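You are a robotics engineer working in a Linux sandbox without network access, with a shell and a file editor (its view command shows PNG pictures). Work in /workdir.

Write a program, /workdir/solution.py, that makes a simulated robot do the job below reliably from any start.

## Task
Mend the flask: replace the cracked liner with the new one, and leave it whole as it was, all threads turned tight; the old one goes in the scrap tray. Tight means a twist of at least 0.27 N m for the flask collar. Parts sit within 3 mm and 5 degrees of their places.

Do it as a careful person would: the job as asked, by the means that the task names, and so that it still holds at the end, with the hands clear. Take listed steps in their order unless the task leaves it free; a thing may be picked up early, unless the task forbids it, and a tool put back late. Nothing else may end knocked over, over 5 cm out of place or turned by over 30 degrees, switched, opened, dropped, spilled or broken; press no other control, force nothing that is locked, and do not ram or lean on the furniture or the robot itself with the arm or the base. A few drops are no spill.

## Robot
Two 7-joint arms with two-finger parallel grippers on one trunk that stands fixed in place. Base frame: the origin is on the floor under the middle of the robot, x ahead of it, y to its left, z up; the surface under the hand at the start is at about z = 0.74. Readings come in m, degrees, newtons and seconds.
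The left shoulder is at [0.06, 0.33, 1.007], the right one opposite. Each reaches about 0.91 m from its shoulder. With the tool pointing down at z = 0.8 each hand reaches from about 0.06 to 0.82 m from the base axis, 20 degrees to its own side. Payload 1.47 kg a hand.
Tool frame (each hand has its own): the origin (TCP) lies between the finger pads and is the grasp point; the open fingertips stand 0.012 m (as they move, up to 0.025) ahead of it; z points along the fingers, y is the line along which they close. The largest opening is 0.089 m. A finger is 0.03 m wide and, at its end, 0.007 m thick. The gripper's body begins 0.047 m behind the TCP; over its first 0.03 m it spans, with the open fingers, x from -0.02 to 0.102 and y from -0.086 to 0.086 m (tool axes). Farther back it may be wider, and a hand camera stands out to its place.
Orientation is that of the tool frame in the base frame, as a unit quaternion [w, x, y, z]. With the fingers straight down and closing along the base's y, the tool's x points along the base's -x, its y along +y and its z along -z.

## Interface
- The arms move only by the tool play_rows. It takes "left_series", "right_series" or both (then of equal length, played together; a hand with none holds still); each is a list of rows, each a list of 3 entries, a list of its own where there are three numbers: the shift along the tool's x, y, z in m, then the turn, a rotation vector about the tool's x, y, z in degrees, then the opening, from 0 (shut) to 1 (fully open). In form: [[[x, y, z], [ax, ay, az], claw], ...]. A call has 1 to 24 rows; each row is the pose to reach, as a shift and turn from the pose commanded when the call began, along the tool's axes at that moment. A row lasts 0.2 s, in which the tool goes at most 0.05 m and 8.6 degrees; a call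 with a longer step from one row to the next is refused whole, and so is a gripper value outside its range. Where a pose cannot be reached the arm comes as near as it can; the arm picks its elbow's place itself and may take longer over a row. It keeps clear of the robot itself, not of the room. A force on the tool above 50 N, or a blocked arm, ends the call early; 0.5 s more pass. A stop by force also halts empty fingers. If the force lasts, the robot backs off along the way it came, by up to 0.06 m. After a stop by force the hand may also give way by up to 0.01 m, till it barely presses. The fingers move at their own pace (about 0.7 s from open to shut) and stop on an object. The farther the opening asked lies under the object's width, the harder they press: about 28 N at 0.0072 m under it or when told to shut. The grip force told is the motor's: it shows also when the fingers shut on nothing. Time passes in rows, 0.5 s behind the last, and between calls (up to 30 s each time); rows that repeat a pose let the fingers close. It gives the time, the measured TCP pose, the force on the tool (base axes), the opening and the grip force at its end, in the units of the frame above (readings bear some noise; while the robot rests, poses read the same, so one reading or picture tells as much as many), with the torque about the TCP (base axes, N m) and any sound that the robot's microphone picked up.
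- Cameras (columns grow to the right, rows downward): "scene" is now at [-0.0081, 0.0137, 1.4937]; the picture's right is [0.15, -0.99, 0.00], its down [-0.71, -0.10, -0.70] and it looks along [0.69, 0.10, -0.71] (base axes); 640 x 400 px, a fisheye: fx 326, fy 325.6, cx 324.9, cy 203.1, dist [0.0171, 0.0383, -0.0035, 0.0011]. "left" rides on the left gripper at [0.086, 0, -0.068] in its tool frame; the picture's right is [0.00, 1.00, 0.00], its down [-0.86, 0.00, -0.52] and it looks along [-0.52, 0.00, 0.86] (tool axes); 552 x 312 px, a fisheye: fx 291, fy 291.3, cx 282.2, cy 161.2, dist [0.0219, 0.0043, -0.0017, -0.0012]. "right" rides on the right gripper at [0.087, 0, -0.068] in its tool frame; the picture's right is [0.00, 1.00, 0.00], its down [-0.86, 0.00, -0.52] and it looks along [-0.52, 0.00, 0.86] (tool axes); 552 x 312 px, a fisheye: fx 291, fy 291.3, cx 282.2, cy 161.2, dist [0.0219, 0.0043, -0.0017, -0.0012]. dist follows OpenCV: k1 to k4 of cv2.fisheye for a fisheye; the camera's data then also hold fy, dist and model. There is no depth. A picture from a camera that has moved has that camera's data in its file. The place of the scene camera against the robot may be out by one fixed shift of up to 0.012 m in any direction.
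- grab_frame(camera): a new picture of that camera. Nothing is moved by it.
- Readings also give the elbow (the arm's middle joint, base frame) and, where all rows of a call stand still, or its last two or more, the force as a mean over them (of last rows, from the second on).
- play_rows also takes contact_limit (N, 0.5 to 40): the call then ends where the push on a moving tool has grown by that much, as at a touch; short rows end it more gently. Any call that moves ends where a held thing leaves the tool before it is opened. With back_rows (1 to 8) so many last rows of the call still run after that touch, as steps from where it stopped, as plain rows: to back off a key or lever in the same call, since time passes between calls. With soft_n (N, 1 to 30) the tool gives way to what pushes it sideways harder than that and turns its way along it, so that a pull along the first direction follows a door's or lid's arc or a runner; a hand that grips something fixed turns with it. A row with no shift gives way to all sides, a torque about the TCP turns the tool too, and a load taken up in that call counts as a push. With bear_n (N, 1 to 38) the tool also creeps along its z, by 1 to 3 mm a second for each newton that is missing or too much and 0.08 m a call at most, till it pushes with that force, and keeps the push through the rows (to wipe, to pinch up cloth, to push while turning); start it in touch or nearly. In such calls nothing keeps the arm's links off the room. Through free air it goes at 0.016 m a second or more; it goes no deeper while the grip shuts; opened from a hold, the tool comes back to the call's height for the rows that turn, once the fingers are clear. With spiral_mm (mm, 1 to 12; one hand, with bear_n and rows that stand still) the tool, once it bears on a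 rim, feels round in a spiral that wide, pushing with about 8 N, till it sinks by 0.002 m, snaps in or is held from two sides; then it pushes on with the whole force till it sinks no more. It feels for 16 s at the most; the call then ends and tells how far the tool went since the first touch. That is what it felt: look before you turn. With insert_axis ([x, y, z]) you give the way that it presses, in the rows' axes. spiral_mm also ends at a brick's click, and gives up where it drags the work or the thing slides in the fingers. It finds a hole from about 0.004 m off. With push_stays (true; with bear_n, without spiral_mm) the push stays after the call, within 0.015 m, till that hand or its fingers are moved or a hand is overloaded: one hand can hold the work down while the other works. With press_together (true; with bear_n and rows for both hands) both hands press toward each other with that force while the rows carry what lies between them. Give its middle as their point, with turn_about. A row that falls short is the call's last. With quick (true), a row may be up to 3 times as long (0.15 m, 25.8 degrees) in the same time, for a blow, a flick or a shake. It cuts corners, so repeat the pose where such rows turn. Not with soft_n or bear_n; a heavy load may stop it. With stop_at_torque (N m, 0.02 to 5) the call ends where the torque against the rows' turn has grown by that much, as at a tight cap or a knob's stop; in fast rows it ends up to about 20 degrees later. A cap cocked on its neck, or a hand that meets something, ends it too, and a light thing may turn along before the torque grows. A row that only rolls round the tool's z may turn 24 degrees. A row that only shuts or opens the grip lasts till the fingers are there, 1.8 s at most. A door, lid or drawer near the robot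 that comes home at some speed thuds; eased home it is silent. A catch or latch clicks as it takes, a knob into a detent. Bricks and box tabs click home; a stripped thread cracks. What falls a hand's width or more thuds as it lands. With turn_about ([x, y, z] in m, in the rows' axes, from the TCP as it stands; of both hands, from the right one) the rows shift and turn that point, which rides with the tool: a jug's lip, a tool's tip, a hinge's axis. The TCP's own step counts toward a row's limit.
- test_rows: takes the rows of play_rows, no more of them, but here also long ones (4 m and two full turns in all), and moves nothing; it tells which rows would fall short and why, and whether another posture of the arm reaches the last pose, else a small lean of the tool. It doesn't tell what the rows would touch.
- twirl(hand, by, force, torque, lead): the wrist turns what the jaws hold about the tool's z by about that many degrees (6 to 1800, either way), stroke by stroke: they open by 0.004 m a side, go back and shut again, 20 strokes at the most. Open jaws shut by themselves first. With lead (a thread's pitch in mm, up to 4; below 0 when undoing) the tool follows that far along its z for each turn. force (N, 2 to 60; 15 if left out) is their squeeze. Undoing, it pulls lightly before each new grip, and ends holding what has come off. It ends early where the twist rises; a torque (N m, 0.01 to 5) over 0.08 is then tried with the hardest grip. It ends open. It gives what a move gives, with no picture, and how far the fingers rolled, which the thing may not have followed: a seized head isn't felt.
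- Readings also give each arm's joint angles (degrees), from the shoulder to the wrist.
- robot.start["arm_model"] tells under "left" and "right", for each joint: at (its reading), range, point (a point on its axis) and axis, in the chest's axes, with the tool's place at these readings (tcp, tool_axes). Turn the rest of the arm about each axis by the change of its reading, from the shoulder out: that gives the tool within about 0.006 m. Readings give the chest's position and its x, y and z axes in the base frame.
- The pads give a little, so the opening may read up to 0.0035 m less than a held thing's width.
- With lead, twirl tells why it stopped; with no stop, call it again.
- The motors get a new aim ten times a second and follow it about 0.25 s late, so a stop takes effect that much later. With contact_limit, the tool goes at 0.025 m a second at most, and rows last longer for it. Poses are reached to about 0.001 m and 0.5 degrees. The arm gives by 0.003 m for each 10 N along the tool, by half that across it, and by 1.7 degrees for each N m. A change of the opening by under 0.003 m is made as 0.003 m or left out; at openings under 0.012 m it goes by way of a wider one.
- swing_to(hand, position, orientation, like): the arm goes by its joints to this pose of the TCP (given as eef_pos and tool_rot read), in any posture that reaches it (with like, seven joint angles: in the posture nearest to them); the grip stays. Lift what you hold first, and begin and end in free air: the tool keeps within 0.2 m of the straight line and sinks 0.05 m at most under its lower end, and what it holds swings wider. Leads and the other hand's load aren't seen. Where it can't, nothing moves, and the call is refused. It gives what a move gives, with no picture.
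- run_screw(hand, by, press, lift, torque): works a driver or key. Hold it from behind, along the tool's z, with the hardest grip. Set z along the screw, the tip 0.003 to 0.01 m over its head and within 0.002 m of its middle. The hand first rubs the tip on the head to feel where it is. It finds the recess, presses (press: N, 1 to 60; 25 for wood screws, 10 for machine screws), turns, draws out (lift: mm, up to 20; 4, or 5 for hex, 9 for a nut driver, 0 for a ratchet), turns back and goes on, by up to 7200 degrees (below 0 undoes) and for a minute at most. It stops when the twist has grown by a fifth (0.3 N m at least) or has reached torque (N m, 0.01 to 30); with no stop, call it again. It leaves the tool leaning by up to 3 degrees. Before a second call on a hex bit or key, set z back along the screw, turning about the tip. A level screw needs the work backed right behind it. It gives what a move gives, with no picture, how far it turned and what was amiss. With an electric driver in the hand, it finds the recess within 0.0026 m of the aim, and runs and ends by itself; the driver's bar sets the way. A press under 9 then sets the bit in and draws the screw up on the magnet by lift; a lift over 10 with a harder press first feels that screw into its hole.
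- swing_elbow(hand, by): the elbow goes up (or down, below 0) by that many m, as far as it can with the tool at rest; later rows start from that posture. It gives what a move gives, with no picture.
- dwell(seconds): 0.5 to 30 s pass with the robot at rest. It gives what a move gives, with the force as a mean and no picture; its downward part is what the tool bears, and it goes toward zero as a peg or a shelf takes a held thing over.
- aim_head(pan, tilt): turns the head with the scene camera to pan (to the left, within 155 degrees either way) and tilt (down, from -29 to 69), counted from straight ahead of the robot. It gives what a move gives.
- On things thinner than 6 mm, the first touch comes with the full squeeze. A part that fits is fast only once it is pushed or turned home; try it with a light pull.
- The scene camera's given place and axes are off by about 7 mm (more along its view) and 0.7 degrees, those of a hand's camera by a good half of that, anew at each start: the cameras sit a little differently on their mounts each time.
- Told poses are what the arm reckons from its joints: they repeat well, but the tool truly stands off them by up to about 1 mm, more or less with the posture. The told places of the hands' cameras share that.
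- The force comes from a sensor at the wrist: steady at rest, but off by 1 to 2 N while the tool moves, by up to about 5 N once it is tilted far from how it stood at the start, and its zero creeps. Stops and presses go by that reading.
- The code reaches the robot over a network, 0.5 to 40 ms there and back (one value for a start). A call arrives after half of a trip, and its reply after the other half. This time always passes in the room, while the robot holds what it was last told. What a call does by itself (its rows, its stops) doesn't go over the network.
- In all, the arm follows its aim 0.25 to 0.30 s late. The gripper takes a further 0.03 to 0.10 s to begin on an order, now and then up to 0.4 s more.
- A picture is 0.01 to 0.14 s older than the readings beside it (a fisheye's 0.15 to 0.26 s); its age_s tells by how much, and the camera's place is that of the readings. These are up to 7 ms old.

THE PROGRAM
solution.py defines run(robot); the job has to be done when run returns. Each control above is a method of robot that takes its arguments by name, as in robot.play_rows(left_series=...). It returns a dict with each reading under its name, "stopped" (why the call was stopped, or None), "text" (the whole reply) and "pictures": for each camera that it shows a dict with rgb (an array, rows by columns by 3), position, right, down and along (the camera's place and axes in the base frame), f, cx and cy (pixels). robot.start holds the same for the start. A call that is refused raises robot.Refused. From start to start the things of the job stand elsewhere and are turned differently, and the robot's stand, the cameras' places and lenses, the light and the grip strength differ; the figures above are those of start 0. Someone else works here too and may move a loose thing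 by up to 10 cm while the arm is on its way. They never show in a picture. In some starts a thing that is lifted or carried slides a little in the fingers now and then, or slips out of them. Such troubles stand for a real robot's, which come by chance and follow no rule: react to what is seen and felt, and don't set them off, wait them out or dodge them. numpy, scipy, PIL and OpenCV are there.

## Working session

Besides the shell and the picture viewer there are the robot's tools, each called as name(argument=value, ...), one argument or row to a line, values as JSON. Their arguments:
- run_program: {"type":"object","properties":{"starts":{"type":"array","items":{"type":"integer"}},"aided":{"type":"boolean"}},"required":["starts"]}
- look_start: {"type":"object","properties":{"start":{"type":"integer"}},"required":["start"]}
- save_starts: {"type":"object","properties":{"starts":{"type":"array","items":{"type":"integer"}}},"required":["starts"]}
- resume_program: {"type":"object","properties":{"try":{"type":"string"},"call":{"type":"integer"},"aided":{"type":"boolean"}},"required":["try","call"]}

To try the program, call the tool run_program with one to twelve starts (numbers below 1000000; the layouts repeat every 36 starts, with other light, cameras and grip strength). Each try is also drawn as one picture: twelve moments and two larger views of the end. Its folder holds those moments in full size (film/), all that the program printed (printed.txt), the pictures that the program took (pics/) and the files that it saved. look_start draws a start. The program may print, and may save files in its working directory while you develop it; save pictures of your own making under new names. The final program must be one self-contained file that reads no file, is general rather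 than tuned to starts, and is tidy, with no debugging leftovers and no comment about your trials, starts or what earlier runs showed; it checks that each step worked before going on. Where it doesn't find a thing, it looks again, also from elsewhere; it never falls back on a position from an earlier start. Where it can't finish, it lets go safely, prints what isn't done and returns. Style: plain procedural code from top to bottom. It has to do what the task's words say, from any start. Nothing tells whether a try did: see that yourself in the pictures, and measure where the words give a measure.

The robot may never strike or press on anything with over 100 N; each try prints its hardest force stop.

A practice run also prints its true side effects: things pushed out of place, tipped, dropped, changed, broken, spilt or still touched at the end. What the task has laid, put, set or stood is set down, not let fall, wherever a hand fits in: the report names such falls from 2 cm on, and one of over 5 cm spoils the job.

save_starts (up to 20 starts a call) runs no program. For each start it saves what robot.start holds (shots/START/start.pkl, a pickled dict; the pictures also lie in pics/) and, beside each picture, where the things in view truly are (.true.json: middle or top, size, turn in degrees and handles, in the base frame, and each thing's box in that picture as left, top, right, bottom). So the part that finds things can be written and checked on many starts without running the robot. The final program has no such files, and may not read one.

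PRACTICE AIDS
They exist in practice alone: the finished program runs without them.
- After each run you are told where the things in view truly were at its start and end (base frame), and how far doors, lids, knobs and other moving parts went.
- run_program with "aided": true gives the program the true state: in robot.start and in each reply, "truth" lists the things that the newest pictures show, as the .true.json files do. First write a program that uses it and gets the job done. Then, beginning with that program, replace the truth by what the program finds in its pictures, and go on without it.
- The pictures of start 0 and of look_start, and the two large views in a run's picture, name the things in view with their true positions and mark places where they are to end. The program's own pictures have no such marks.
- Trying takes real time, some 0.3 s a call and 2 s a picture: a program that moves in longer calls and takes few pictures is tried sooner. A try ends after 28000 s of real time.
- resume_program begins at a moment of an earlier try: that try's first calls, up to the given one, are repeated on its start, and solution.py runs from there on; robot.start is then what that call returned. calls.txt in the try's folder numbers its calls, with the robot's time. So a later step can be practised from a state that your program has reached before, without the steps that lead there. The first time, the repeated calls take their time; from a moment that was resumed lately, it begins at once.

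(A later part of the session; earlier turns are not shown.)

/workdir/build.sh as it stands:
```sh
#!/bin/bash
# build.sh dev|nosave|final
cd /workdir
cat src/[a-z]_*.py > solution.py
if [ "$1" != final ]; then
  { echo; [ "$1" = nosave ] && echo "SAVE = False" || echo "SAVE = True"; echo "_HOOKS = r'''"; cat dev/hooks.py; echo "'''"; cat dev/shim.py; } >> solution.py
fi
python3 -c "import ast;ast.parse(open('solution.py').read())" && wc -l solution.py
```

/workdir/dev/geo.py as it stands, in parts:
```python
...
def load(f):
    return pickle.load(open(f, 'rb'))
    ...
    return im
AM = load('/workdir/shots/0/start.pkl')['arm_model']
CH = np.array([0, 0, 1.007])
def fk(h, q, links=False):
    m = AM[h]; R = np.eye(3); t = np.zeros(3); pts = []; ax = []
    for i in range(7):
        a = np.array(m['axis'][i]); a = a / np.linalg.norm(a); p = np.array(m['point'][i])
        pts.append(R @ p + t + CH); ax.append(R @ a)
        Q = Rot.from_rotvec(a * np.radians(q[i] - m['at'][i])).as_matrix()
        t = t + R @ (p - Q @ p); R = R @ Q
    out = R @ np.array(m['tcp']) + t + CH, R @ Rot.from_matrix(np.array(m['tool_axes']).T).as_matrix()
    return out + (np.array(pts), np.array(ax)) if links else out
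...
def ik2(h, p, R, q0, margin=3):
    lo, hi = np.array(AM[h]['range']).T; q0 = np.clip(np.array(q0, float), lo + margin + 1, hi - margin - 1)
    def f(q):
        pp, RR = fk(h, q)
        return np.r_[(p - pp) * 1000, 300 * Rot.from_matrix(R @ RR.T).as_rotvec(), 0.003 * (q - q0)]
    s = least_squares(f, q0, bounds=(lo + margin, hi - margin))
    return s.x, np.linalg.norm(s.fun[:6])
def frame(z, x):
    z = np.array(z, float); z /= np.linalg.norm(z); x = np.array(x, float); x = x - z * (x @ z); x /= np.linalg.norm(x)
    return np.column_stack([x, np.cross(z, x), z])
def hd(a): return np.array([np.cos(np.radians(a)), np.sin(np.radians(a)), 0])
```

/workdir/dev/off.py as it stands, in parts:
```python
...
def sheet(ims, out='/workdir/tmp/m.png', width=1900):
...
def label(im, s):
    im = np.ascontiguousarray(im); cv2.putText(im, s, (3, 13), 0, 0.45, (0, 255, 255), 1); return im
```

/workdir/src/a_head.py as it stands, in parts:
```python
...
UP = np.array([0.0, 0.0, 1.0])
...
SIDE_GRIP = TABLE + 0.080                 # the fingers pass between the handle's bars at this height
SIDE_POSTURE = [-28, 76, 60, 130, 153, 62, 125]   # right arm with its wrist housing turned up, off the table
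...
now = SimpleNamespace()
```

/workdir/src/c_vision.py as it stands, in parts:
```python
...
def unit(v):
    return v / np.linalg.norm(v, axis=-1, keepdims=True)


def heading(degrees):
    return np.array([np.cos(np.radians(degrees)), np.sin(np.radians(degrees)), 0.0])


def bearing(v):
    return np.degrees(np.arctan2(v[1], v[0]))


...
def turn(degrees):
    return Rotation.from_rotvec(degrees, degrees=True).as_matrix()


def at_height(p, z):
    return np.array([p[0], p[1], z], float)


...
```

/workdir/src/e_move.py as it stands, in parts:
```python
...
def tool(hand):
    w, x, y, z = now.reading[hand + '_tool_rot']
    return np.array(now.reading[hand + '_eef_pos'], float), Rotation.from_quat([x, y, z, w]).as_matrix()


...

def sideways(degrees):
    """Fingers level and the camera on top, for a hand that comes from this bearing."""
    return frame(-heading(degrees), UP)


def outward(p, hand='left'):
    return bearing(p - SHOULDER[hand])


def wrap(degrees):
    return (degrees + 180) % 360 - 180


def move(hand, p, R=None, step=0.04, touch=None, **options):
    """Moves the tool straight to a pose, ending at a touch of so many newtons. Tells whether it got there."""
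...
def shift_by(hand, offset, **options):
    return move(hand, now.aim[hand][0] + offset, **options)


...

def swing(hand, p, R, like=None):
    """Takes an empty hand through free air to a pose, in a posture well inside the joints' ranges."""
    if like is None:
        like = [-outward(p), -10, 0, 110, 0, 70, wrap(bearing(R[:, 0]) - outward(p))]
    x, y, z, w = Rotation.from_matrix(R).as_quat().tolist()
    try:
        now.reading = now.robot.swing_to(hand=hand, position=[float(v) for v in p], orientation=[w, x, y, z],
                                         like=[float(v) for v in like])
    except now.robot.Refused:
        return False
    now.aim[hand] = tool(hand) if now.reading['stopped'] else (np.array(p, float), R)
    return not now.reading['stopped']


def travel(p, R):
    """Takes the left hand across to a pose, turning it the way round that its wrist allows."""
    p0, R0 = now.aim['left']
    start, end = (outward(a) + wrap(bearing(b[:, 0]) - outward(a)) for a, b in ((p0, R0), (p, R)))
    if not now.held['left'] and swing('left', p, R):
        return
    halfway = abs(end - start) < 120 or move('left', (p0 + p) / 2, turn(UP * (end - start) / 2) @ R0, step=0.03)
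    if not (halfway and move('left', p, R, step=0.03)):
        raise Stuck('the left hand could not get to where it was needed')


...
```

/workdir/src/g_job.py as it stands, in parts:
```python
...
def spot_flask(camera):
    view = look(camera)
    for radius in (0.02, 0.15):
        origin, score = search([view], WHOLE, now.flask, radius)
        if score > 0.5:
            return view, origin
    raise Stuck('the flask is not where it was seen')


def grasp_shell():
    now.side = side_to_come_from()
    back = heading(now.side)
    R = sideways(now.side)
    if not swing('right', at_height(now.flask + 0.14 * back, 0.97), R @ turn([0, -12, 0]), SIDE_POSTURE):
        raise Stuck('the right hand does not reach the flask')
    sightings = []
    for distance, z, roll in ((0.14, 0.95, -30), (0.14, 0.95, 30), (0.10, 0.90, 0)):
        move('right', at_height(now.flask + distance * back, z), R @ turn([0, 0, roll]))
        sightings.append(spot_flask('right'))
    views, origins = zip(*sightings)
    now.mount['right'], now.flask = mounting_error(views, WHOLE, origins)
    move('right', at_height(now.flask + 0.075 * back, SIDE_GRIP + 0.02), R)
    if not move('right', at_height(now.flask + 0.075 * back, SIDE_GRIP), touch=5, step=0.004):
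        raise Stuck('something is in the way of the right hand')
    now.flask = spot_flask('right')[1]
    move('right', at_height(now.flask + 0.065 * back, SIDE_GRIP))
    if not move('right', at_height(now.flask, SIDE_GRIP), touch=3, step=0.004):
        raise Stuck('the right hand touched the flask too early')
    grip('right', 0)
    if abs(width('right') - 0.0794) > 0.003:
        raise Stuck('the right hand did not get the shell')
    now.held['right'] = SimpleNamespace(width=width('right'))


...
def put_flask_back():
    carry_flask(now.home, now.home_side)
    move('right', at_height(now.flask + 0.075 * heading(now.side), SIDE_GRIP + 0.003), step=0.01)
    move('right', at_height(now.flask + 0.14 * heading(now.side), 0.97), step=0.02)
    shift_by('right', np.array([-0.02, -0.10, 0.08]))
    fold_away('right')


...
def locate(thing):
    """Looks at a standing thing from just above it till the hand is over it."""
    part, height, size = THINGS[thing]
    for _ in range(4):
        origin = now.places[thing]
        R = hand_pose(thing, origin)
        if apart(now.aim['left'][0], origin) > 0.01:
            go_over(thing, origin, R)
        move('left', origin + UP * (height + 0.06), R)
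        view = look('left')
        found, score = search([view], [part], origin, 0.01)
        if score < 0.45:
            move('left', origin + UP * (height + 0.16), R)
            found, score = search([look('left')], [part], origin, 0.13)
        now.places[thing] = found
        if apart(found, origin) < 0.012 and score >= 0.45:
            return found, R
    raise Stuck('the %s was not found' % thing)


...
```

View /workdir/runs/019_start1/film.png

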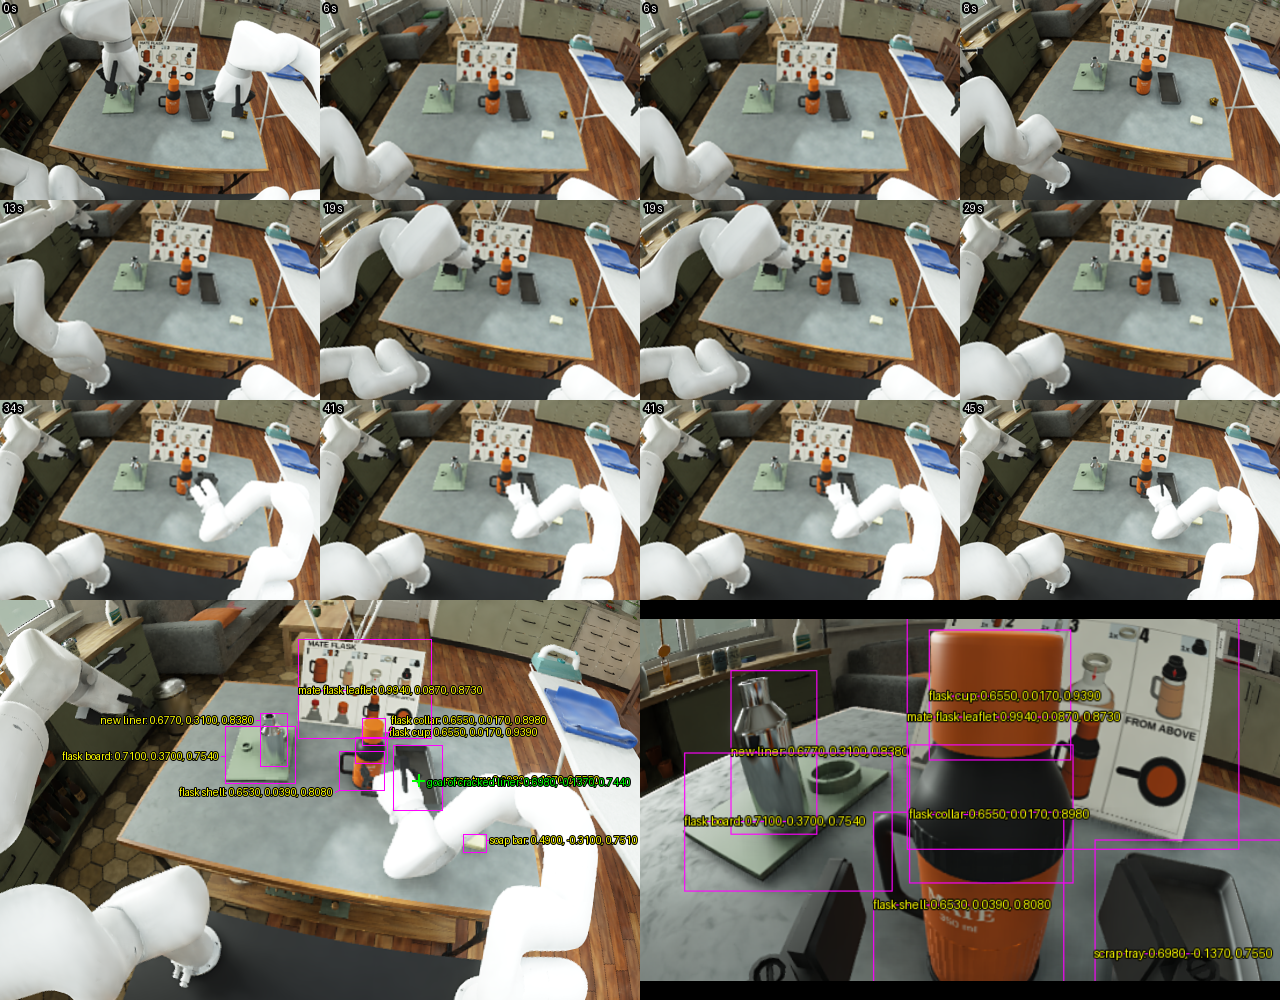

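```bash
cd /workdir && python3 - <<'E'
import pickle,sys
sys.path.insert(0,'dev')
from geo import *
for i in range(2,9):
    d=pickle.load(open('runs/019_start1/v%03d.pkl'%i,'rb')); r=d['r']; h=d['cam']
    print(i, h, r[h+'_eef_pos'], r[h+'_joint angles'], r[h+'_elbow'], fk(h, r[h+'_joint angles'], True)[2][5].round(3))
E
cat dev/e3.py dev/e4.py | head -50; grep -n "right" runs/007_start0/printed.txt | head
```

```text
2 left [0.3798, 0.5199, 1.1296] [-38.7, -40.0, -2.1, 134.7, 20.6, 62.4, -46.6] [-0.057, 0.2389, 1.265] [0.208 0.465 1.314]
3 left [0.6202, 0.5202, 1.1295] [-23.5, 0.6, 1.3, 100.9, 14.7, 50.5, -28.8] [0.111, 0.351, 1.2988] [0.436 0.484 1.307]
4 left [0.6202, 0.2499, 1.1301] [24.3, -5.7, -13.9, 108.1, -9.0, 47.2, 14.3] [0.0849, 0.332, 1.3039] [0.43  0.269 1.305]
5 left [0.38, 0.1597, 1.1298] [34.3, -42.6, 2.8, 136.4, -18.1, 61.9, 41.9] [-0.073, 0.4181, 1.2581] [0.205 0.211 1.313]
6 right [0.5467, -0.0357, 0.9498] [4.1, 41.8, 30.2, 138.6, -3.4, -85.3, -49.5] [0.2872, -0.287, 1.1949] [ 0.323 -0.141  0.878]
7 right [0.5466, -0.0359, 0.95] [-10.9, 50.7, 47.7, 138.9, -6.0, -84.5, -4.6] [0.3119, -0.339, 1.165] [ 0.313 -0.126  0.886]
8 right [0.581, -0.0146, 0.9002] [2.3, 55.9, 33.2, 126.6, -7.7, -83.6, -26.4] [0.3261, -0.2909, 1.135] [ 0.352 -0.114  0.833]
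def run(robot):
    init(robot)
    F = np.array([0.602, 0.06, 0.0]); Z = np.array([0, 0, 1.0])
    move('left', [0.40, 0.35, 1.15])
    R = side(220)
    swing('right', F + Z * 0.95 - R[:, 2] * 0.13, R); show('right'); print(S['r']['right_elbow'])
    shot('right', 'r1')
    move('right', F + Z * 0.82 - R[:, 2] * 0.10, R); show('right')
    shot('right', 'r2')
    move('right', F + Z * 0.82, R, contact_limit=4); show('right'); extra()
    shot('scene', 's1')
    grip('right', 0.0); show('right'); dwell(); show('right')
    move('right', F + Z * 0.84, R); dwell(); show('right')
    W = np.array([0.46, 0.08, 0])
    move('right', W + Z * 0.84, R, step=0.02); dwell(); show('right')
    move('right', W + Z * 0.815, R, contact_limit=4); show('right'); extra(); dwell(); show('right'); print(S['r']['right_elbow'])
    tr(shot('scene', 's2'))
    p, Rl = cam_pose(W + Z * 0.86 - R[:, 2] * 0.06, 0.30, 130, 35)
    move('left', p, Rl); show('left')
    tr(shot('left', 'l1'))
    move('left', W + Z * 1.02, down(130)); show('left')
    tr(shot('left', 'l2'))
def run(robot):
    init(robot)
    Z = np.array([0, 0, 1.0]); W = np.array([0.459, 0.079, 0])
    p, R = pose('right'); move('right', p - Z * 0.001); dwell(); show('right')
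    move('left', W + Z * 1.0, down(180)); show('left')
    move('left', W + Z * 0.948); show('left')
    grip('left', 0.0); dwell(); show('left'); show('right')
    for k in range(6):
        move('left', W + Z * (0.948 + 0.001 * (k + 1)), hold=2); show('left'); extra(); show('right')
    move('left', W + Z * 1.0, contact_limit=20); show('left'); extra()
    dwell(); show('left')
    tr(shot('left', 'l1'))
    move('left', [0.55, 0.25, 1.0]); tr(shot('scene', 's1'))
    move('left', [0.545, 0.25, 0.80]); tr(shot('left', 'l2'))
    move('left', [0.545, 0.25, 0.77], contact_limit=3); show('left'); extra()
    grip('left', 1.0)
    move('left', [0.545, 0.25, 0.86]); tr(shot('left', 'l3'))
    move('left', [0.545, 0.25, 1.02]);
    move('left', W + Z * 1.0); tr(shot('left', 'l4'))
    p, Rl = cam_pose(W + Z * 0.93, 0.18, 130, 30)
    move('left', p, Rl); show('left')
    tr(shot('left', 'l5'))
    move('left', W + Z * 1.0, down(180))
1: t 8.6 right [0.5025, -0.0233, 0.9498] [-0.241, 0.665, 0.241, 0.665] F [-0.7, -0.8, 0.4] T [-0.01, 0.02, 0.05] w 0.0889 0.1 q [133.8, -15.1, -104.4, 149.4, 167.8, 61.1, 171.3] stop None
3: t 9.9 right [0.5248, -0.0042, 0.8196] [-0.243, 0.662, 0.241, 0.667] F [-1.1, -0.9, 0.4] T [-0.03, 0.03, 0.02] w 0.0889 0.1 q [148.0, -59.0, -127.3, 136.9, 150.5, 67.4, 142.6] stop None
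4: t 14.5 right [0.6028, 0.06, 0.8199] [-0.24, 0.667, 0.243, 0.663] F [-0.8, -0.8, 0.5] T [-0.02, 0.02, 0.04] w 0.0889 0.1 q [155.4, -71.6, -122.0, 115.1, 153.8, 54.0, 136.2] stop None
5:   TEXT ["right joints allow a turn about the tool's z of: [80.0, -330.0]"]
6: t 15.9 right [0.6019, 0.0604, 0.8196] [-0.24, 0.666, 0.244, 0.663] F [-0.9, -0.6, 0.5] T [-0.02, 0.03, 0.1] w 0.0794 27.8 q [155.5, -71.6, -122.0, 115.2, 153.8, 54.0, 136.1] stop None
7: t 17.0 right [0.6019, 0.0604, 0.8196] [-0.239, 0.666, 0.243, 0.663] F [-0.8, -0.8, 0.5] T [-0.02, 0.02, 0.12] w 0.0794 27.6 q [155.5, -71.6, -122.0, 115.2, 153.8, 54.0, 136.1] stop None
8: t 18.8 right [0.6026, 0.0591, 0.8401] [-0.244, 0.666, 0.243, 0.662] F [-0.4, -1.1, -3.7] T [-0.05, 0.04, 0.11] w 0.0794 27.6 q [153.6, -70.0, -119.7, 116.3, 155.0, 52.1, 136.0] stop None
9: t 22.0 right [0.4605, 0.0803, 0.8394] [-0.241, 0.665, 0.241, 0.665] F [-0.9, -0.6, -3.8] T [-0.04, 0.04, 0.0] w 0.0794 27.8 q [151.8, -74.2, -118.0, 138.7, 158.6, 72.5, 121.8] stop None
10:STOP stopped in row 1 (right hand): the force on the tool changed by as much as was asked; the commanded pose now lies on the row's line, as far along as the tool got
11: t 23.7 right [0.4597, 0.0807, 0.8197] [-0.241, 0.664, 0.242, 0.665] F [-1.0, -0.8, -3.4] T [-0.01, 0.05, 0.04] w 0.0794 27.8 q [153.2, -76.6, -120.6, 137.1, 156.0, 73.3, 121.9] stop stopped in row 1 (right hand): the force on the tool changed by as much as was asked; the commanded pose now lies on the row's line, as far along as the tool got
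```

```bash
cd /workdir && python3 - <<'E'
import pickle
d=pickle.load(open('shots/0/start.pkl','rb'))
print([k for k in d if 'chest' in k], d['chest position'], d['chest axes'], d['arm_model']['left'].keys(), d['arm_model']['left']['tool_axes'])
s = open('src/e_move.py').read()
a = s.index('def swing('); b = s.index('def travel(')
s = s[:a] + '''def arm_pose(hand, joints):
    """The tool's position and orientation at these joint angles."""
    start = now.robot.start
    model = start['arm_model'][hand]
    turns = turn(unit(np.array(model['axis'])) * (joints - np.array(model['at']))[:, None])
    p, R = np.array(start['chest position']), np.array(start['chest axes']).T
    for point, Q in zip(np.array(model['point']), turns):
        p, R = p + R @ (point - Q @ point), R @ Q
    return p + R @ model['tcp'], R @ np.array(model['tool_axes']).T


def posture(hand, p, R, like=None):
    """Joint angles near to like that reach a pose, or None."""
    if like is None:
        like = [-outward(p), -10, 0, 110, 0, 70, wrap(bearing(R[:, 0]) - outward(p))]
    low, high = (np.array(now.robot.start['arm_model'][hand]['range']) + [8, -8]).T
    like = np.clip(like, low + 1, high - 1)

    def misses(joints):
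        q, Q = arm_pose(hand, joints)
        return np.concatenate([1000 * (q - p), 300 * Rotation.from_matrix(Q @ R.T).as_rotvec(), 0.01 * (joints - like)])

    result = least_squares(misses, like, bounds=(low, high), max_nfev=60)
    return result.x if np.linalg.norm(result.fun[:6]) < 1 else None


def swing(hand, p, R, like=None):
    """Takes an empty hand through free air to a pose, in a posture well inside the joints' ranges."""
    joints = posture(hand, p, R, like)
    if joints is None:
        return False
    x, y, z, w = Rotation.from_matrix(R).as_quat().tolist()
    try:
        now.reading = now.robot.swing_to(hand=hand, position=[float(v) for v in p], orientation=[w, x, y, z],
                                         like=joints.tolist())
    except now.robot.Refused:
        return False
    now.aim[hand] = tool(hand) if now.reading['stopped'] else (np.array(p, float), R)
    return not now.reading['stopped']


''' + s[b:]
open('src/e_move.py', 'w').write(s)
s = open('src/g_job.py').read()
s = s.replace("""    if not swing('right', at_height(now.flask + 0.14 * back, 0.97), R @ turn([0, -12, 0]), SIDE_POSTURE):
""", """    if not swing('right', at_height(now.flask + 0.11 * back, 0.94), R, SIDE_POSTURE) or not wrist_is_up():
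""").replace("((0.14, 0.95, -30), (0.14, 0.95, 30), (0.10, 0.90, 0))", "((0.11, 0.94, 20), (0.11, 0.94, -40), (0.09, 0.89, 0))")
s = s.replace("def grasp_shell():", """def wrist_is_up():
    joints = now.reading['right_joint angles']
    return joints[5] > 0 and abs(joints[6]) > 100


def grasp_shell():""")
open('src/g_job.py', 'w').write(s)
E
echo "_wrap('swing', lambda r, h, *a: _log('   swing', r, h, now.reading[h + '_joint angles']) if h == 'right' or not r else None)" >> dev/hooks.py; ./build.sh dev
```

```text
['chest position', 'chest axes'] [-0.0, -0.0002, 1.0071] [[1.0, 0.0004, 0.0], [-0.0004, 1.0, 0.0], [0.0, 0.0, 1.0]] dict_keys(['at', 'range', 'point', 'axis', 'slides', 'tcp', 'tool_axes']) [[-1.0, 0.0004, 0.0007], [0.0004, 1.0, 0.0001], [-0.0007, 0.0001, -1.0]]
1077 solution.py
```

run_program(
  starts=[1],
  aided=true,
)

```text
start 1: the program ran to its end; ended at 29 s after 18 calls; force stops 0; side effects: none; picture: runs/020_start1/film.png
truly, at the start (base frame, m): flask shell middle [0.653, 0.039, 0.808], turned -85.0 degrees; new liner middle [0.677, 0.31, 0.838], turned 166.0 degrees; flask cup middle [0.655, 0.017, 0.939], turned -85.0 degrees; flask collar middle [0.655, 0.017, 0.898], turned -85.0 degrees; scrap tray top [0.698, -0.137, 0.744], turned -80.0 degrees; soap bar middle [0.49, -0.31, 0.751], turned -97.0 degrees
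truly, at the end (base frame, m): flask shell middle [0.653, 0.039, 0.808], turned -85.0 degrees; new liner middle [0.677, 0.31, 0.838], turned 166.0 degrees; flask cup middle [0.655, 0.017, 0.939], turned -85.0 degrees; flask collar middle [0.655, 0.017, 0.898], turned -85.0 degrees; scrap tray top [0.698, -0.137, 0.744], turned -80.0 degrees
Not done: Stuck('the right hand does not reach the flask')
```

```bash
cd /workdir && cat > tmp/t5.py <<'E'
import sys; sys.path.insert(0, '/workdir/dev')
from geo import *
S = [-28, 76, 60, 130, 153, 62, 125]
for st in ([-60, 55, 70, 130, 150, 62, 125], [-60, 50, 80, 130, 155, 60, 120], [-55, 60, 90, 130, 155, 55, 110]):
    p, R, pts, _ = fk('right', st, True); print(st, p.round(3), 'z', R[:, 2].round(2), 'x', R[:, 0].round(2), 'elbow', pts[3].round(2), 'wrist', pts[5].round(2))
st = np.array([-60, 50, 80, 130, 155, 60, 120.])
for c, az in (((0.73, 0.22), 219), ((.62, .23), 225), ((.55, .01), 238), ((.49, .03), 220), ((.68, -.06), 203), ((.655, .017), 210), ((.45, -.05), 216)):
    for so, z in ((0.11, .90), (0.11, .92), (0.075, .82)):
        P = np.array([c[0], c[1], z]) + so * hd(az); R = frame(-hd(az), [0, 0, 1])
        qq, e = ik2('right', P, R, S, 6); pts = fk('right', qq, True)[2]
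        path = np.array([fk('right', st + s * (qq - st))[0] for s in np.linspace(0, 1, 20)])
        low = path[path[:, 2] < 1.0]
        print(c, az, so, z, qq.round(0), round(e, 1), 'elbow', pts[3].round(2), 'wrist', pts[5].round(2), 'min d %.3f' % np.hypot(*(low[:, :2] - c).T).min(), 'minz %.3f' % path[:, 2].min())
E
python3 tmp/t5.py
```

```text
[-60, 55, 70, 130, 150, 62, 125] [ 0.671 -0.186  0.985] z [0.9  0.34 0.26] x [-0.36  0.25  0.9 ] elbow [ 0.23 -0.52  1.16] wrist [ 0.45 -0.31  0.98]
[-60, 50, 80, 130, 155, 60, 120] [ 0.655 -0.129  1.067] z [0.85 0.4  0.34] x [-0.47  0.28  0.84] elbow [ 0.22 -0.5   1.19] wrist [ 0.44 -0.27  1.04]
[-55, 60, 90, 130, 155, 55, 110] [ 0.598 -0.03   1.121] z [0.75 0.53 0.4 ] x [-0.55  0.17  0.82] elbow [ 0.25 -0.51  1.15] wrist [ 0.42 -0.21  1.07]
(0.73, 0.22) 219 0.11 0.9 [-13.  74.  67.  98. 167.  45. 126.] 0.0 elbow [ 0.35 -0.35  1.07] wrist [ 0.49 -0.05  0.94] min d 0.110 minz 0.900
(0.73, 0.22) 219 0.11 0.92 [-15.  75.  71.  98. 169.  43. 121.] 0.0 elbow [ 0.35 -0.36  1.06] wrist [ 0.49 -0.06  0.96] min d 0.110 minz 0.920
(0.73, 0.22) 219 0.075 0.82 [ -4.  84.  61.  82. 158.  43. 132.] 0.0 elbow [ 0.36 -0.3   1.01] wrist [ 0.52 -0.03  0.87] min d 0.075 minz 0.820
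(0.62, 0.23) 225 0.11 0.9 [-20.  72.  70. 117. 166.  52. 124.] 0.0 elbow [ 0.34 -0.38  1.08] wrist [ 0.41 -0.07  0.94] min d 0.110 minz 0.900
(0.62, 0.23) 225 0.11 0.92 [-21.  70.  72. 117. 168.  51. 123.] 0.0 elbow [ 0.34 -0.38  1.09] wrist [ 0.41 -0.07  0.96] min d 0.110 minz 0.920
(0.62, 0.23) 225 0.075 0.82 [-11.  81.  62. 104. 157.  52. 128.] 0.0 elbow [ 0.36 -0.34  1.03] wrist [ 0.43 -0.04  0.87] min d 0.075 minz 0.820
(0.55, 0.01) 238 0.11 0.9 [-70.  66.  78. 143. 119.  28. 159.] 0.0 elbow [ 0.2  -0.57  1.12] wrist [ 0.38 -0.31  0.97] min d 0.099 minz 0.900
(0.55, 0.01) 238 0.11 0.92 [-73.  83.  83. 140. 130.  12. 140.] 0.0 elbow [ 0.19 -0.59  1.03] wrist [ 0.4  -0.32  0.98] min d 0.100 minz 0.920
(0.55, 0.01) 238 0.075 0.82 [-49.  61.  57. 135. 118.  47. 161.] 0.0 elbow [ 0.27 -0.5   1.13] wrist [ 0.4  -0.28  0.89] min d 0.070 minz 0.820
(0.49, 0.03) 220 0.11 0.9 [-64.  67.  72. 163. 154.  62. 121.] 0.0 elbow [ 0.23 -0.56  1.11] wrist [ 0.26 -0.25  0.94] min d 0.092 minz 0.900
(0.49, 0.03) 220 0.11 0.92 [-67.  69.  77. 164. 158.  59. 118.] 0.0 elbow [ 0.21 -0.57  1.1 ] wrist [ 0.26 -0.25  0.96] min d 0.092 minz 0.920
(0.49, 0.03) 220 0.075 0.82 [-45.  71.  55. 152. 145.  71. 126.] 0.0 elbow [ 0.29 -0.5   1.08] wrist [ 0.28 -0.22  0.86] min d 0.064 minz 0.820
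(0.68, -0.06) 203 0.11 0.9 [-58.  66.  72. 142. 164.  62. 124.] 0.0 elbow [ 0.25 -0.54  1.11] wrist [ 0.38 -0.26  0.94] min d 0.080 minz 0.900
(0.68, -0.06) 203 0.11 0.92 [-60.  66.  75. 143. 166.  60. 123.] 0.0 elbow [ 0.24 -0.54  1.12] wrist [ 0.38 -0.26  0.96] min d 0.081 minz 0.920
(0.68, -0.06) 203 0.075 0.82 [-45.  72.  59. 131. 155.  65. 129.] 0.0 elbow [ 0.29 -0.5   1.07] wrist [ 0.41 -0.24  0.87] min d 0.063 minz 0.820
(0.655, 0.017) 210 0.11 0.9 [-50.  67.  72. 140. 164.  60. 124.] 0.0 elbow [ 0.28 -0.51  1.11] wrist [ 0.38 -0.22  0.94] min d 0.102 minz 0.900
(0.655, 0.017) 210 0.11 0.92 [-52.  66.  75. 140. 166.  58. 122.] 0.0 elbow [ 0.27 -0.51  1.11] wrist [ 0.38 -0.22  0.96] min d 0.102 minz 0.920
(0.655, 0.017) 210 0.075 0.82 [-38.  74.  60. 128. 155.  63. 128.] 0.0 elbow [ 0.32 -0.47  1.06] wrist [ 0.41 -0.2   0.87] min d 0.071 minz 0.820
(0.45, -0.05) 216 0.11 0.9 [-95.  78.  63. 175. 139.  46. 110.] 0.0 elbow [ 0.08 -0.62  1.05] wrist [ 0.2  -0.32  0.93] min d 0.095 minz 0.872
(0.45, -0.05) 216 0.11 0.92 [-101.   87.   62.  175.  146.   38.   98.] 0.0 elbow [ 0.05 -0.63  1.  ] wrist [ 0.21 -0.32  0.93] min d 0.098 minz 0.866
(0.45, -0.05) 216 0.075 0.82 [-57.  63.  47. 164. 134.  76. 129.] 0.0 elbow [ 0.24 -0.54  1.11] wrist [ 0.22 -0.29  0.87] min d 0.052 minz 0.820
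```

```bash
cd /workdir && python3 - <<'E'
s = open('src/e_move.py').read()
s = s.replace('''def sideways(degrees):
    """Fingers level and the camera on top, for a hand that comes from this bearing."""
    return frame(-heading(degrees), UP)''', '''def sideways(degrees, lift=0):
    """Fingers level, or lifted by an angle, and the camera on top, for a hand that comes from this bearing."""
    return frame(UP * np.tan(np.radians(lift)) - heading(degrees), UP)''')
open('src/e_move.py', 'w').write(s)
s = open('src/g_job.py').read()
s = s.replace("at_height(now.flask + 0.11 * back, 0.94), R, SIDE_POSTURE) or not wrist_is_up():", "at_height(now.flask + 0.11 * back, 1.07), sideways(now.side, 22), SIDE_POSTURE) or not wrist_is_up():")
s = s.replace("((0.11, 0.94, 20), (0.11, 0.94, -40), (0.09, 0.89, 0))", "((0.11, 0.92, 10), (0.11, 0.92, -45), (0.09, 0.88, 0))")
s = s.replace("    move('right', at_height(now.flask + 0.14 * heading(now.side), 0.97), step=0.02)\n    shift_by('right', np.array([-0.02, -0.10, 0.08]))\n", "    move('right', at_height(now.flask + 0.11 * heading(now.side), 0.90), step=0.02)\n    move('right', at_height(now.flask + 0.11 * heading(now.side), 1.07), sideways(now.side, 22))\n")
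s = s.replace("abs(joints[6]) > 100", "abs(joints[6]) > 75")
open('src/g_job.py', 'w').write(s)
E
echo "_wrap('spot_flask', lambda r, c: _log('   q', now.reading[c + '_joint angles']))" >> dev/hooks.py; ./build.sh dev
```

```text
1078 solution.py
```

run_program(
  starts=[1],
  aided=true,
)

```text
start 1: the program ran to its end; ended at 83 s after 53 calls; force stops 0; side effects: wj shell is still touched; picture: runs/021_start1/film.png
truly, at the start (base frame, m): flask shell middle [0.653, 0.039, 0.808], turned -85.0 degrees; new liner middle [0.677, 0.31, 0.838], turned 166.0 degrees; flask cup middle [0.655, 0.017, 0.939], turned -85.0 degrees; flask collar middle [0.655, 0.017, 0.898], turned -85.0 degrees; scrap tray top [0.698, -0.137, 0.744], turned -80.0 degrees; soap bar middle [0.49, -0.31, 0.751], turned -97.0 degrees
truly, at the end (base frame, m): flask shell middle [0.423, 0.095, 0.808], turned -68.0 degrees; new liner middle [0.677, 0.31, 0.838], turned 166.0 degrees; flask cup middle [0.431, 0.075, 0.939], turned -68.0 degrees; flask collar middle [0.431, 0.075, 0.898], turned -68.0 degrees; scrap tray top [0.698, -0.137, 0.744], turned -80.0 degrees; scrap tray middle [0.698, -0.137, 0.755], turned -80.0 degrees; soap bar middle [0.49, -0.31, 0.751], turned -97.0 degrees; flask board middle [0.71, 0.37, 0.754], turned -80.0 degrees
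Not done: Stuck('the flask is not where it was seen')
```

```bash
cd /workdir && tail -n +9 runs/021_start1/log.txt | cut -c1-260; cat > tmp/sv.py <<'E'
# sv.py run n... : show saved views
exec(open('/workdir/dev/off.py').read())
d = glob.glob('/workdir/runs/%s*' % sys.argv[1])[0]; sc = float(sys.argv[2])
sheet([label(cv2.resize(pickle.load(open('%s/v%03d.pkl' % (d, int(n)), 'rb'))['pic']['rgb'][:, :, ::-1], None, fx=sc, fy=sc, interpolation=cv2.INTER_CUBIC), n) for n in sys.argv[3:]])
E
python3 tmp/sv.py 021 0.85 2 3 4 5 6 7 8 9 10 11
```

```text
   18 #17    handle 96 true 95.0
   29 #18 == set_up_flask
   36 #19    swing True right [-45.3, 30.6, 76.8, 139.0, 167.5, 75.6, 155.6]
   39 #22    search v6 cup 1 0.02 [0.6633 0.0137 0.74  ] score 0.79 err [ 8.3 -3.3  0. ] tilt 0
   39 #22    q [-43.2, 53.3, 70.7, 136.8, 169.0, 60.1, 145.4]
   42 #25    search v7 cup 1 0.02 [0.6676 0.0163 0.74  ] score 0.62 err [12.6 -0.7  0. ] tilt 0
   42 #25    q [-31.4, 34.1, 60.2, 137.4, 172.9, 62.3, 108.9]
   45 #28    search v8 cup 1 0.02 [0.6634 0.0139 0.74  ] score 0.72 err [ 8.4 -3.1  0. ] tilt 0
   45 #28    q [-34.6, 56.0, 61.9, 131.4, 165.1, 62.9, 138.2]
   45 #28    mount [-5.5  0.6  3.3] [-0.33 -0.21 -0.31] [0.6599 0.0194 0.74  ] err [ 4.9  2.4 -0. ] tilt 0
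   50 #32    search v9 cup 1 0.02 [0.6609 0.0199 0.74  ] score 0.78 err [ 5.9  2.9 -0. ] tilt 0
   50 #32    q [-31.0, 63.6, 54.1, 127.5, 157.3, 66.0, 138.8]
   56 #35    shell 0.0796 211.15442279525357 [-21.7, 68.1, 53.4, 110.3, 159.5, 58.1, 140.0]
   56 #35 == carry_flask [0.436 0.08  0.74 ] 227.47689926065163
   60 #38    play_rows ['move', 'carry_flask', 'set_up_flask'] ["stopped in row 11 (right hand): TOUCH; the commanded pose now lies on the row's line, as far along as the tool got"] L [0.4, 0.5198, 1.1303] w 0.0889 R [0.4356, 0.0798, 0.8198]
   66 #41 == calibrate_left
   72 #44    search v10 cup 1 0.02 [0.432 0.075 0.74 ] score 0.56 err [ 1. -0.  0.] tilt 0
   72 #44    q [28.9, -5.3, 4.5, 114.1, 0.6, 71.0, 149.3]
   75 #47    search v11 cup 1 0.02 [0.4321 0.0774 0.74  ] score 0.73 err [1.1 2.4 0. ] tilt 0
   75 #47    q [31.1, -5.3, 2.4, 114.1, 0.3, 71.0, 59.9]
   79 #50    search v12 cup 1 0.02 [0.4338 0.0755 0.74  ] score 0.55 err [2.8 0.5 0. ] tilt 0
   79 #50    q [33.4, -5.1, 0.2, 113.9, 0.2, 71.3, -29.9]
   83 #53    search v13 cup 1 0.02 [0.4323 0.0758 0.74  ] score 0.49 err [1.3 0.8 0. ] tilt 0
   83 #53    search v13 cup 1 0.15 [0.4323 0.0758 0.74  ] score 0.49 err [1.3 0.8 0. ] tilt 0
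```

View /workdir/tmp/m.png

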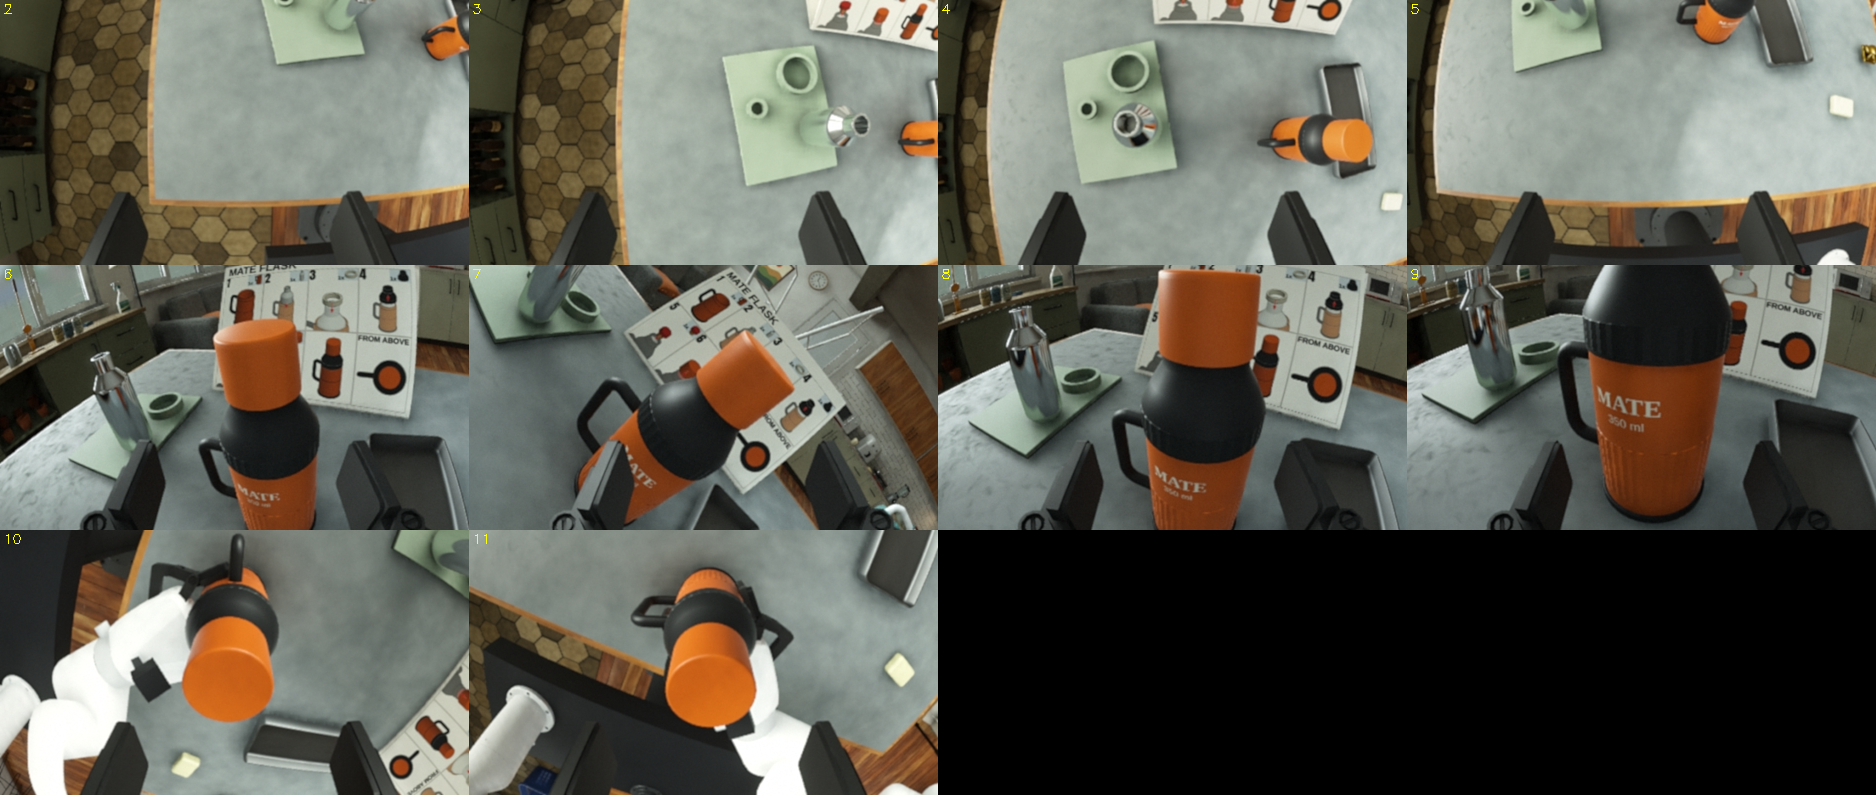

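```bash
cd /workdir && python3 - <<'E'
s = open('src/g_job.py').read()
s = s.replace("""    for distance, z, roll in ((0.11, 0.92, 10), (0.11, 0.92, -45), (0.09, 0.88, 0)):
        move('right', at_height(now.flask + distance * back, z), R @ turn([0, 0, roll]))
""", """    for veer, z, roll in ((0, 0.92, 10), (22, 0.91, -45), (0, 0.88, 0)):
        side = now.side + veer
        move('right', at_height(now.flask + 0.105 * heading(side), z), sideways(side) @ turn([0, 0, roll]))
""")
s = s.replace("        if score > 0.5:\n            return view, origin", "        if score > 0.35:\n            return view, origin")
s = s.replace("if not move('right', at_height(now.flask, SIDE_GRIP), touch=3, step=0.004):", "if not move('right', at_height(now.flask + 0.002 * back, SIDE_GRIP), touch=3, step=0.004):")
s = s.replace("score < 0.45", "score < 0.3").replace("score >= 0.45", "score >= 0.3")
open('src/g_job.py', 'w').write(s)
E
./build.sh dev
```

```text
1079 solution.py
```

run_program(
  starts=[1],
  aided=true,
)

```text
start 1: the program ran to its end; ended at 298 s after 135 calls; force stops 0; side effects: wj shell is still touched; picture: runs/022_start1/film.png
truly, at the start (base frame, m): flask shell middle [0.653, 0.039, 0.808], turned -85.0 degrees; new liner middle [0.677, 0.31, 0.838], turned 166.0 degrees; flask cup middle [0.655, 0.017, 0.939], turned -85.0 degrees; flask collar middle [0.655, 0.017, 0.898], turned -85.0 degrees; scrap tray top [0.698, -0.137, 0.744], turned -80.0 degrees; soap bar middle [0.49, -0.31, 0.751], turned -97.0 degrees
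truly, at the end (base frame, m): flask shell middle [0.428, 0.1, 0.808], turned -69.0 degrees; new liner middle [0.677, 0.31, 0.838], turned 166.0 degrees; neck seal middle [0.428, 0.071, 0.921], turned -31.0 degrees; stopper middle [0.62, 0.134, 0.759], turned 4.0 degrees; flask cup middle [0.387, 0.265, 0.763], turned 152.0 degrees; flask collar middle [0.515, 0.256, 0.776], turned -143.0 degrees; cracked liner middle [0.437, 0.079, 0.837], turned -65.0 degrees; scrap tray top [0.698, -0.137, 0.744], turned -80.0 degrees; scrap tray middle [0.698, -0.137, 0.755], turned -80.0 degrees; soap bar middle [0.49, -0.31, 0.751], turned -97.0 degrees; flask board middle [0.71, 0.37, 0.754], turned -80.0 degrees
Not done: Lost()
```

```bash
cd /workdir && tail -n +11 runs/022_start1/log.txt | grep -v "  q " | cut -c1-250; ls runs/022_start1/*.pkl | tail -1
```

```text
   38 #19    swing True right [-45.3, 30.4, 76.7, 139.0, 167.7, 75.7, 155.9]
   40 #22    search v6 cup 1 0.02 [0.6631 0.0137 0.74  ] score 0.79 err [ 8.1 -3.3  0. ] tilt 0
   44 #25    search v7 cup 1 0.02 [0.6671 0.0208 0.74  ] score 0.59 err [12.1  3.8  0. ] tilt 0
   47 #28    search v8 cup 1 0.02 [0.6641 0.0143 0.74  ] score 0.72 err [ 9.1 -2.7  0. ] tilt 0
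   47 #28    mount [-5.4  3.3 -0.6] [-0.13 -0.26 -0.35] [0.6564 0.0174 0.74  ] err [ 1.4  0.4 -0. ] tilt 0
   51 #32    search v9 cup 1 0.02 [0.6574 0.0178 0.74  ] score 0.78 err [ 2.4  0.8 -0. ] tilt 0
   57 #35    shell 0.0796 211.15700177385435 [-23.4, 68.7, 54.5, 111.7, 159.1, 57.9, 138.8]
   57 #35 == carry_flask [0.436 0.08  0.74 ] 227.47689926065163
   61 #38    play_rows ['move', 'carry_flask', 'set_up_flask'] ["stopped in row 11 (right hand): TOUCH; the commanded pose now lies on the row's line, as far along as the tool got"] L [0.4003, 0.5196, 1.1297] w 0.0889 R [0.4361, 0.0799, 0.8203]
   67 #41 == calibrate_left
   74 #44    search v10 cup 1 0.02 [0.4369 0.0802 0.74  ] score 0.52 err [0.9 0.2 0. ] tilt 0
   78 #47    search v11 cup 1 0.02 [0.438  0.0819 0.74  ] score 0.74 err [2.  1.9 0. ] tilt 0
   81 #50    search v12 cup 1 0.02 [0.4392 0.0815 0.74  ] score 0.58 err [3.2 1.5 0. ] tilt 0
   85 #53    search v13 cup 1 0.02 [0.4381 0.0779 0.74  ] score 0.56 err [ 2.1 -2.1  0. ] tilt 0
   88 #56    search v14 cup 1 0.02 [0.4367 0.0802 0.74  ] score 0.65 err [0.7 0.2 0. ] tilt 0
   93 #59    search v15 cup 1 0.02 [0.4361 0.0829 0.74  ] score 0.67 err [0.1 2.9 0. ] tilt 0
   93 #59    mount [ 0.8 -2.8 10.4] [0.01 0.1  0.1 ] [0.437  0.0802 0.74  ] err [1.  0.2 0. ] tilt 0
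   93 #59 == take_off cup
  100 #64    search v16 cup 1 0.005 [0.4369 0.0803 0.74  ] score 0.67 err [0.9 0.3 0. ] tilt 0
  105 #67    close_on True 0.0563 27.6 [30.5, -2.2, 3.0, 122.5, 0.1, 59.7, -99.0]
  109 #69 == stand cup [0.388 0.264 0.564]
  120 #75    held v17 cup score 0.97 in tool [1.1 1.2 1. ] tilt [-1.1 -0. ] err [ 1.5 -0.1 -0.9] tilt 0
  121 #77    play_rows ['move', 'shift_by', 'stand'] ["stopped in row 10 (left hand): TOUCH; the commanded pose now lies on the row's line, as far along as the tool got"] L [0.3867, 0.2634, 0.7733] w 0.0563 R [0.436, 0.0798, 0.8203]
  126 #79 == take_off stopper
  135 #85    search v18 stopper 1 0.005 [0.4373 0.08   0.74  ] score 0.58 err [ 1.3 -0.  -0. ] tilt 0
  140 #88    close_on True 0.0387 27.3 [28.2, -2.7, 5.1, 121.0, 0.5, 61.7, -99.4]
  143 #90 == stand stopper [0.62  0.136 0.566]
  149 #95    held v19 stopper score 0.75 in tool [ 1.1 -0.6  1.9] tilt [1.5 0.8] err [ 0.6  1.5 -1.8] tilt 0
  151 #97    play_rows ['move', 'shift_by', 'stand'] ["stopped in row 11 (left hand): TOUCH; the commanded pose now lies on the row's line, as far along as the tool got"] L [0.6197, 0.1365, 0.7867] w 0.0387 R [0.4361, 0.0799, 0.8202]
  156 #99 == take_off collar
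  162 #105    search v20 collar 1 0.005 [0.4372 0.08   0.74  ] score 0.66 err [1.2 1.  0. ] tilt 0
  167 #108    close_on True 0.0488 27.7 [27.1, -1.8, 6.3, 123.3, 0.3, 58.5, -99.3]
  167 #109    twirl ['unscrew', 'take_off', 'run'] ['fingers rolled: -791.0', 'strokes: 6'] L [0.4359, 0.0804, 0.9501] w 0.0728 R [0.4358, 0.0799, 0.8202]
  230 #110    twirl ['unscrew', 'take_off', 'run'] ['fingers rolled: -360.0', 'strokes: 3', 'stopped: it has come off its thread and is still held'] L [0.4365, 0.0802, 0.9585] w 0.0488 R [0.4357, 0.0799, 0.82]
  266 #112 == stand collar [0.516 0.256 0.618]
  275 #118    held v21 collar score 0.64 in tool [2.  0.  2.7] tilt [ 1.1 -0. ] err [ 0.5  0.  -1.1] tilt 1
  277 #120    play_rows ['move', 'shift_by', 'stand'] ["stopped in row 11 (left hand): TOUCH; the commanded pose now lies on the row's line, as far along as the tool got"] L [0.5146, 0.257, 0.8221] w 0.0488 R [0.4358, 0.0798, 0.82]
  282 #122 == take_off seal
  288 #128    search v22 seal 1 0.005 [0.4371 0.0803 0.74  ] score 0.68 err [1.1 0.3 0.7] tilt 0
  293 #131    close_on True 0.0444 3.2 [23.5, -0.5, 9.9, 125.0, 0.1, 55.4, -99.3]
  296 #133 == stand seal [0.428 0.352 0.582]
  297 #135    play_rows ['move', 'travel', 'go_over'] ['stopped in row 4 (left hand): the held thing left the tool; the commanded pose is now the measured one'] L [0.4359, 0.1087, 1.0062] w 0.0429 R [0.4359, 0.0798, 0.8201]
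runs/022_start1/v022.pkl
```

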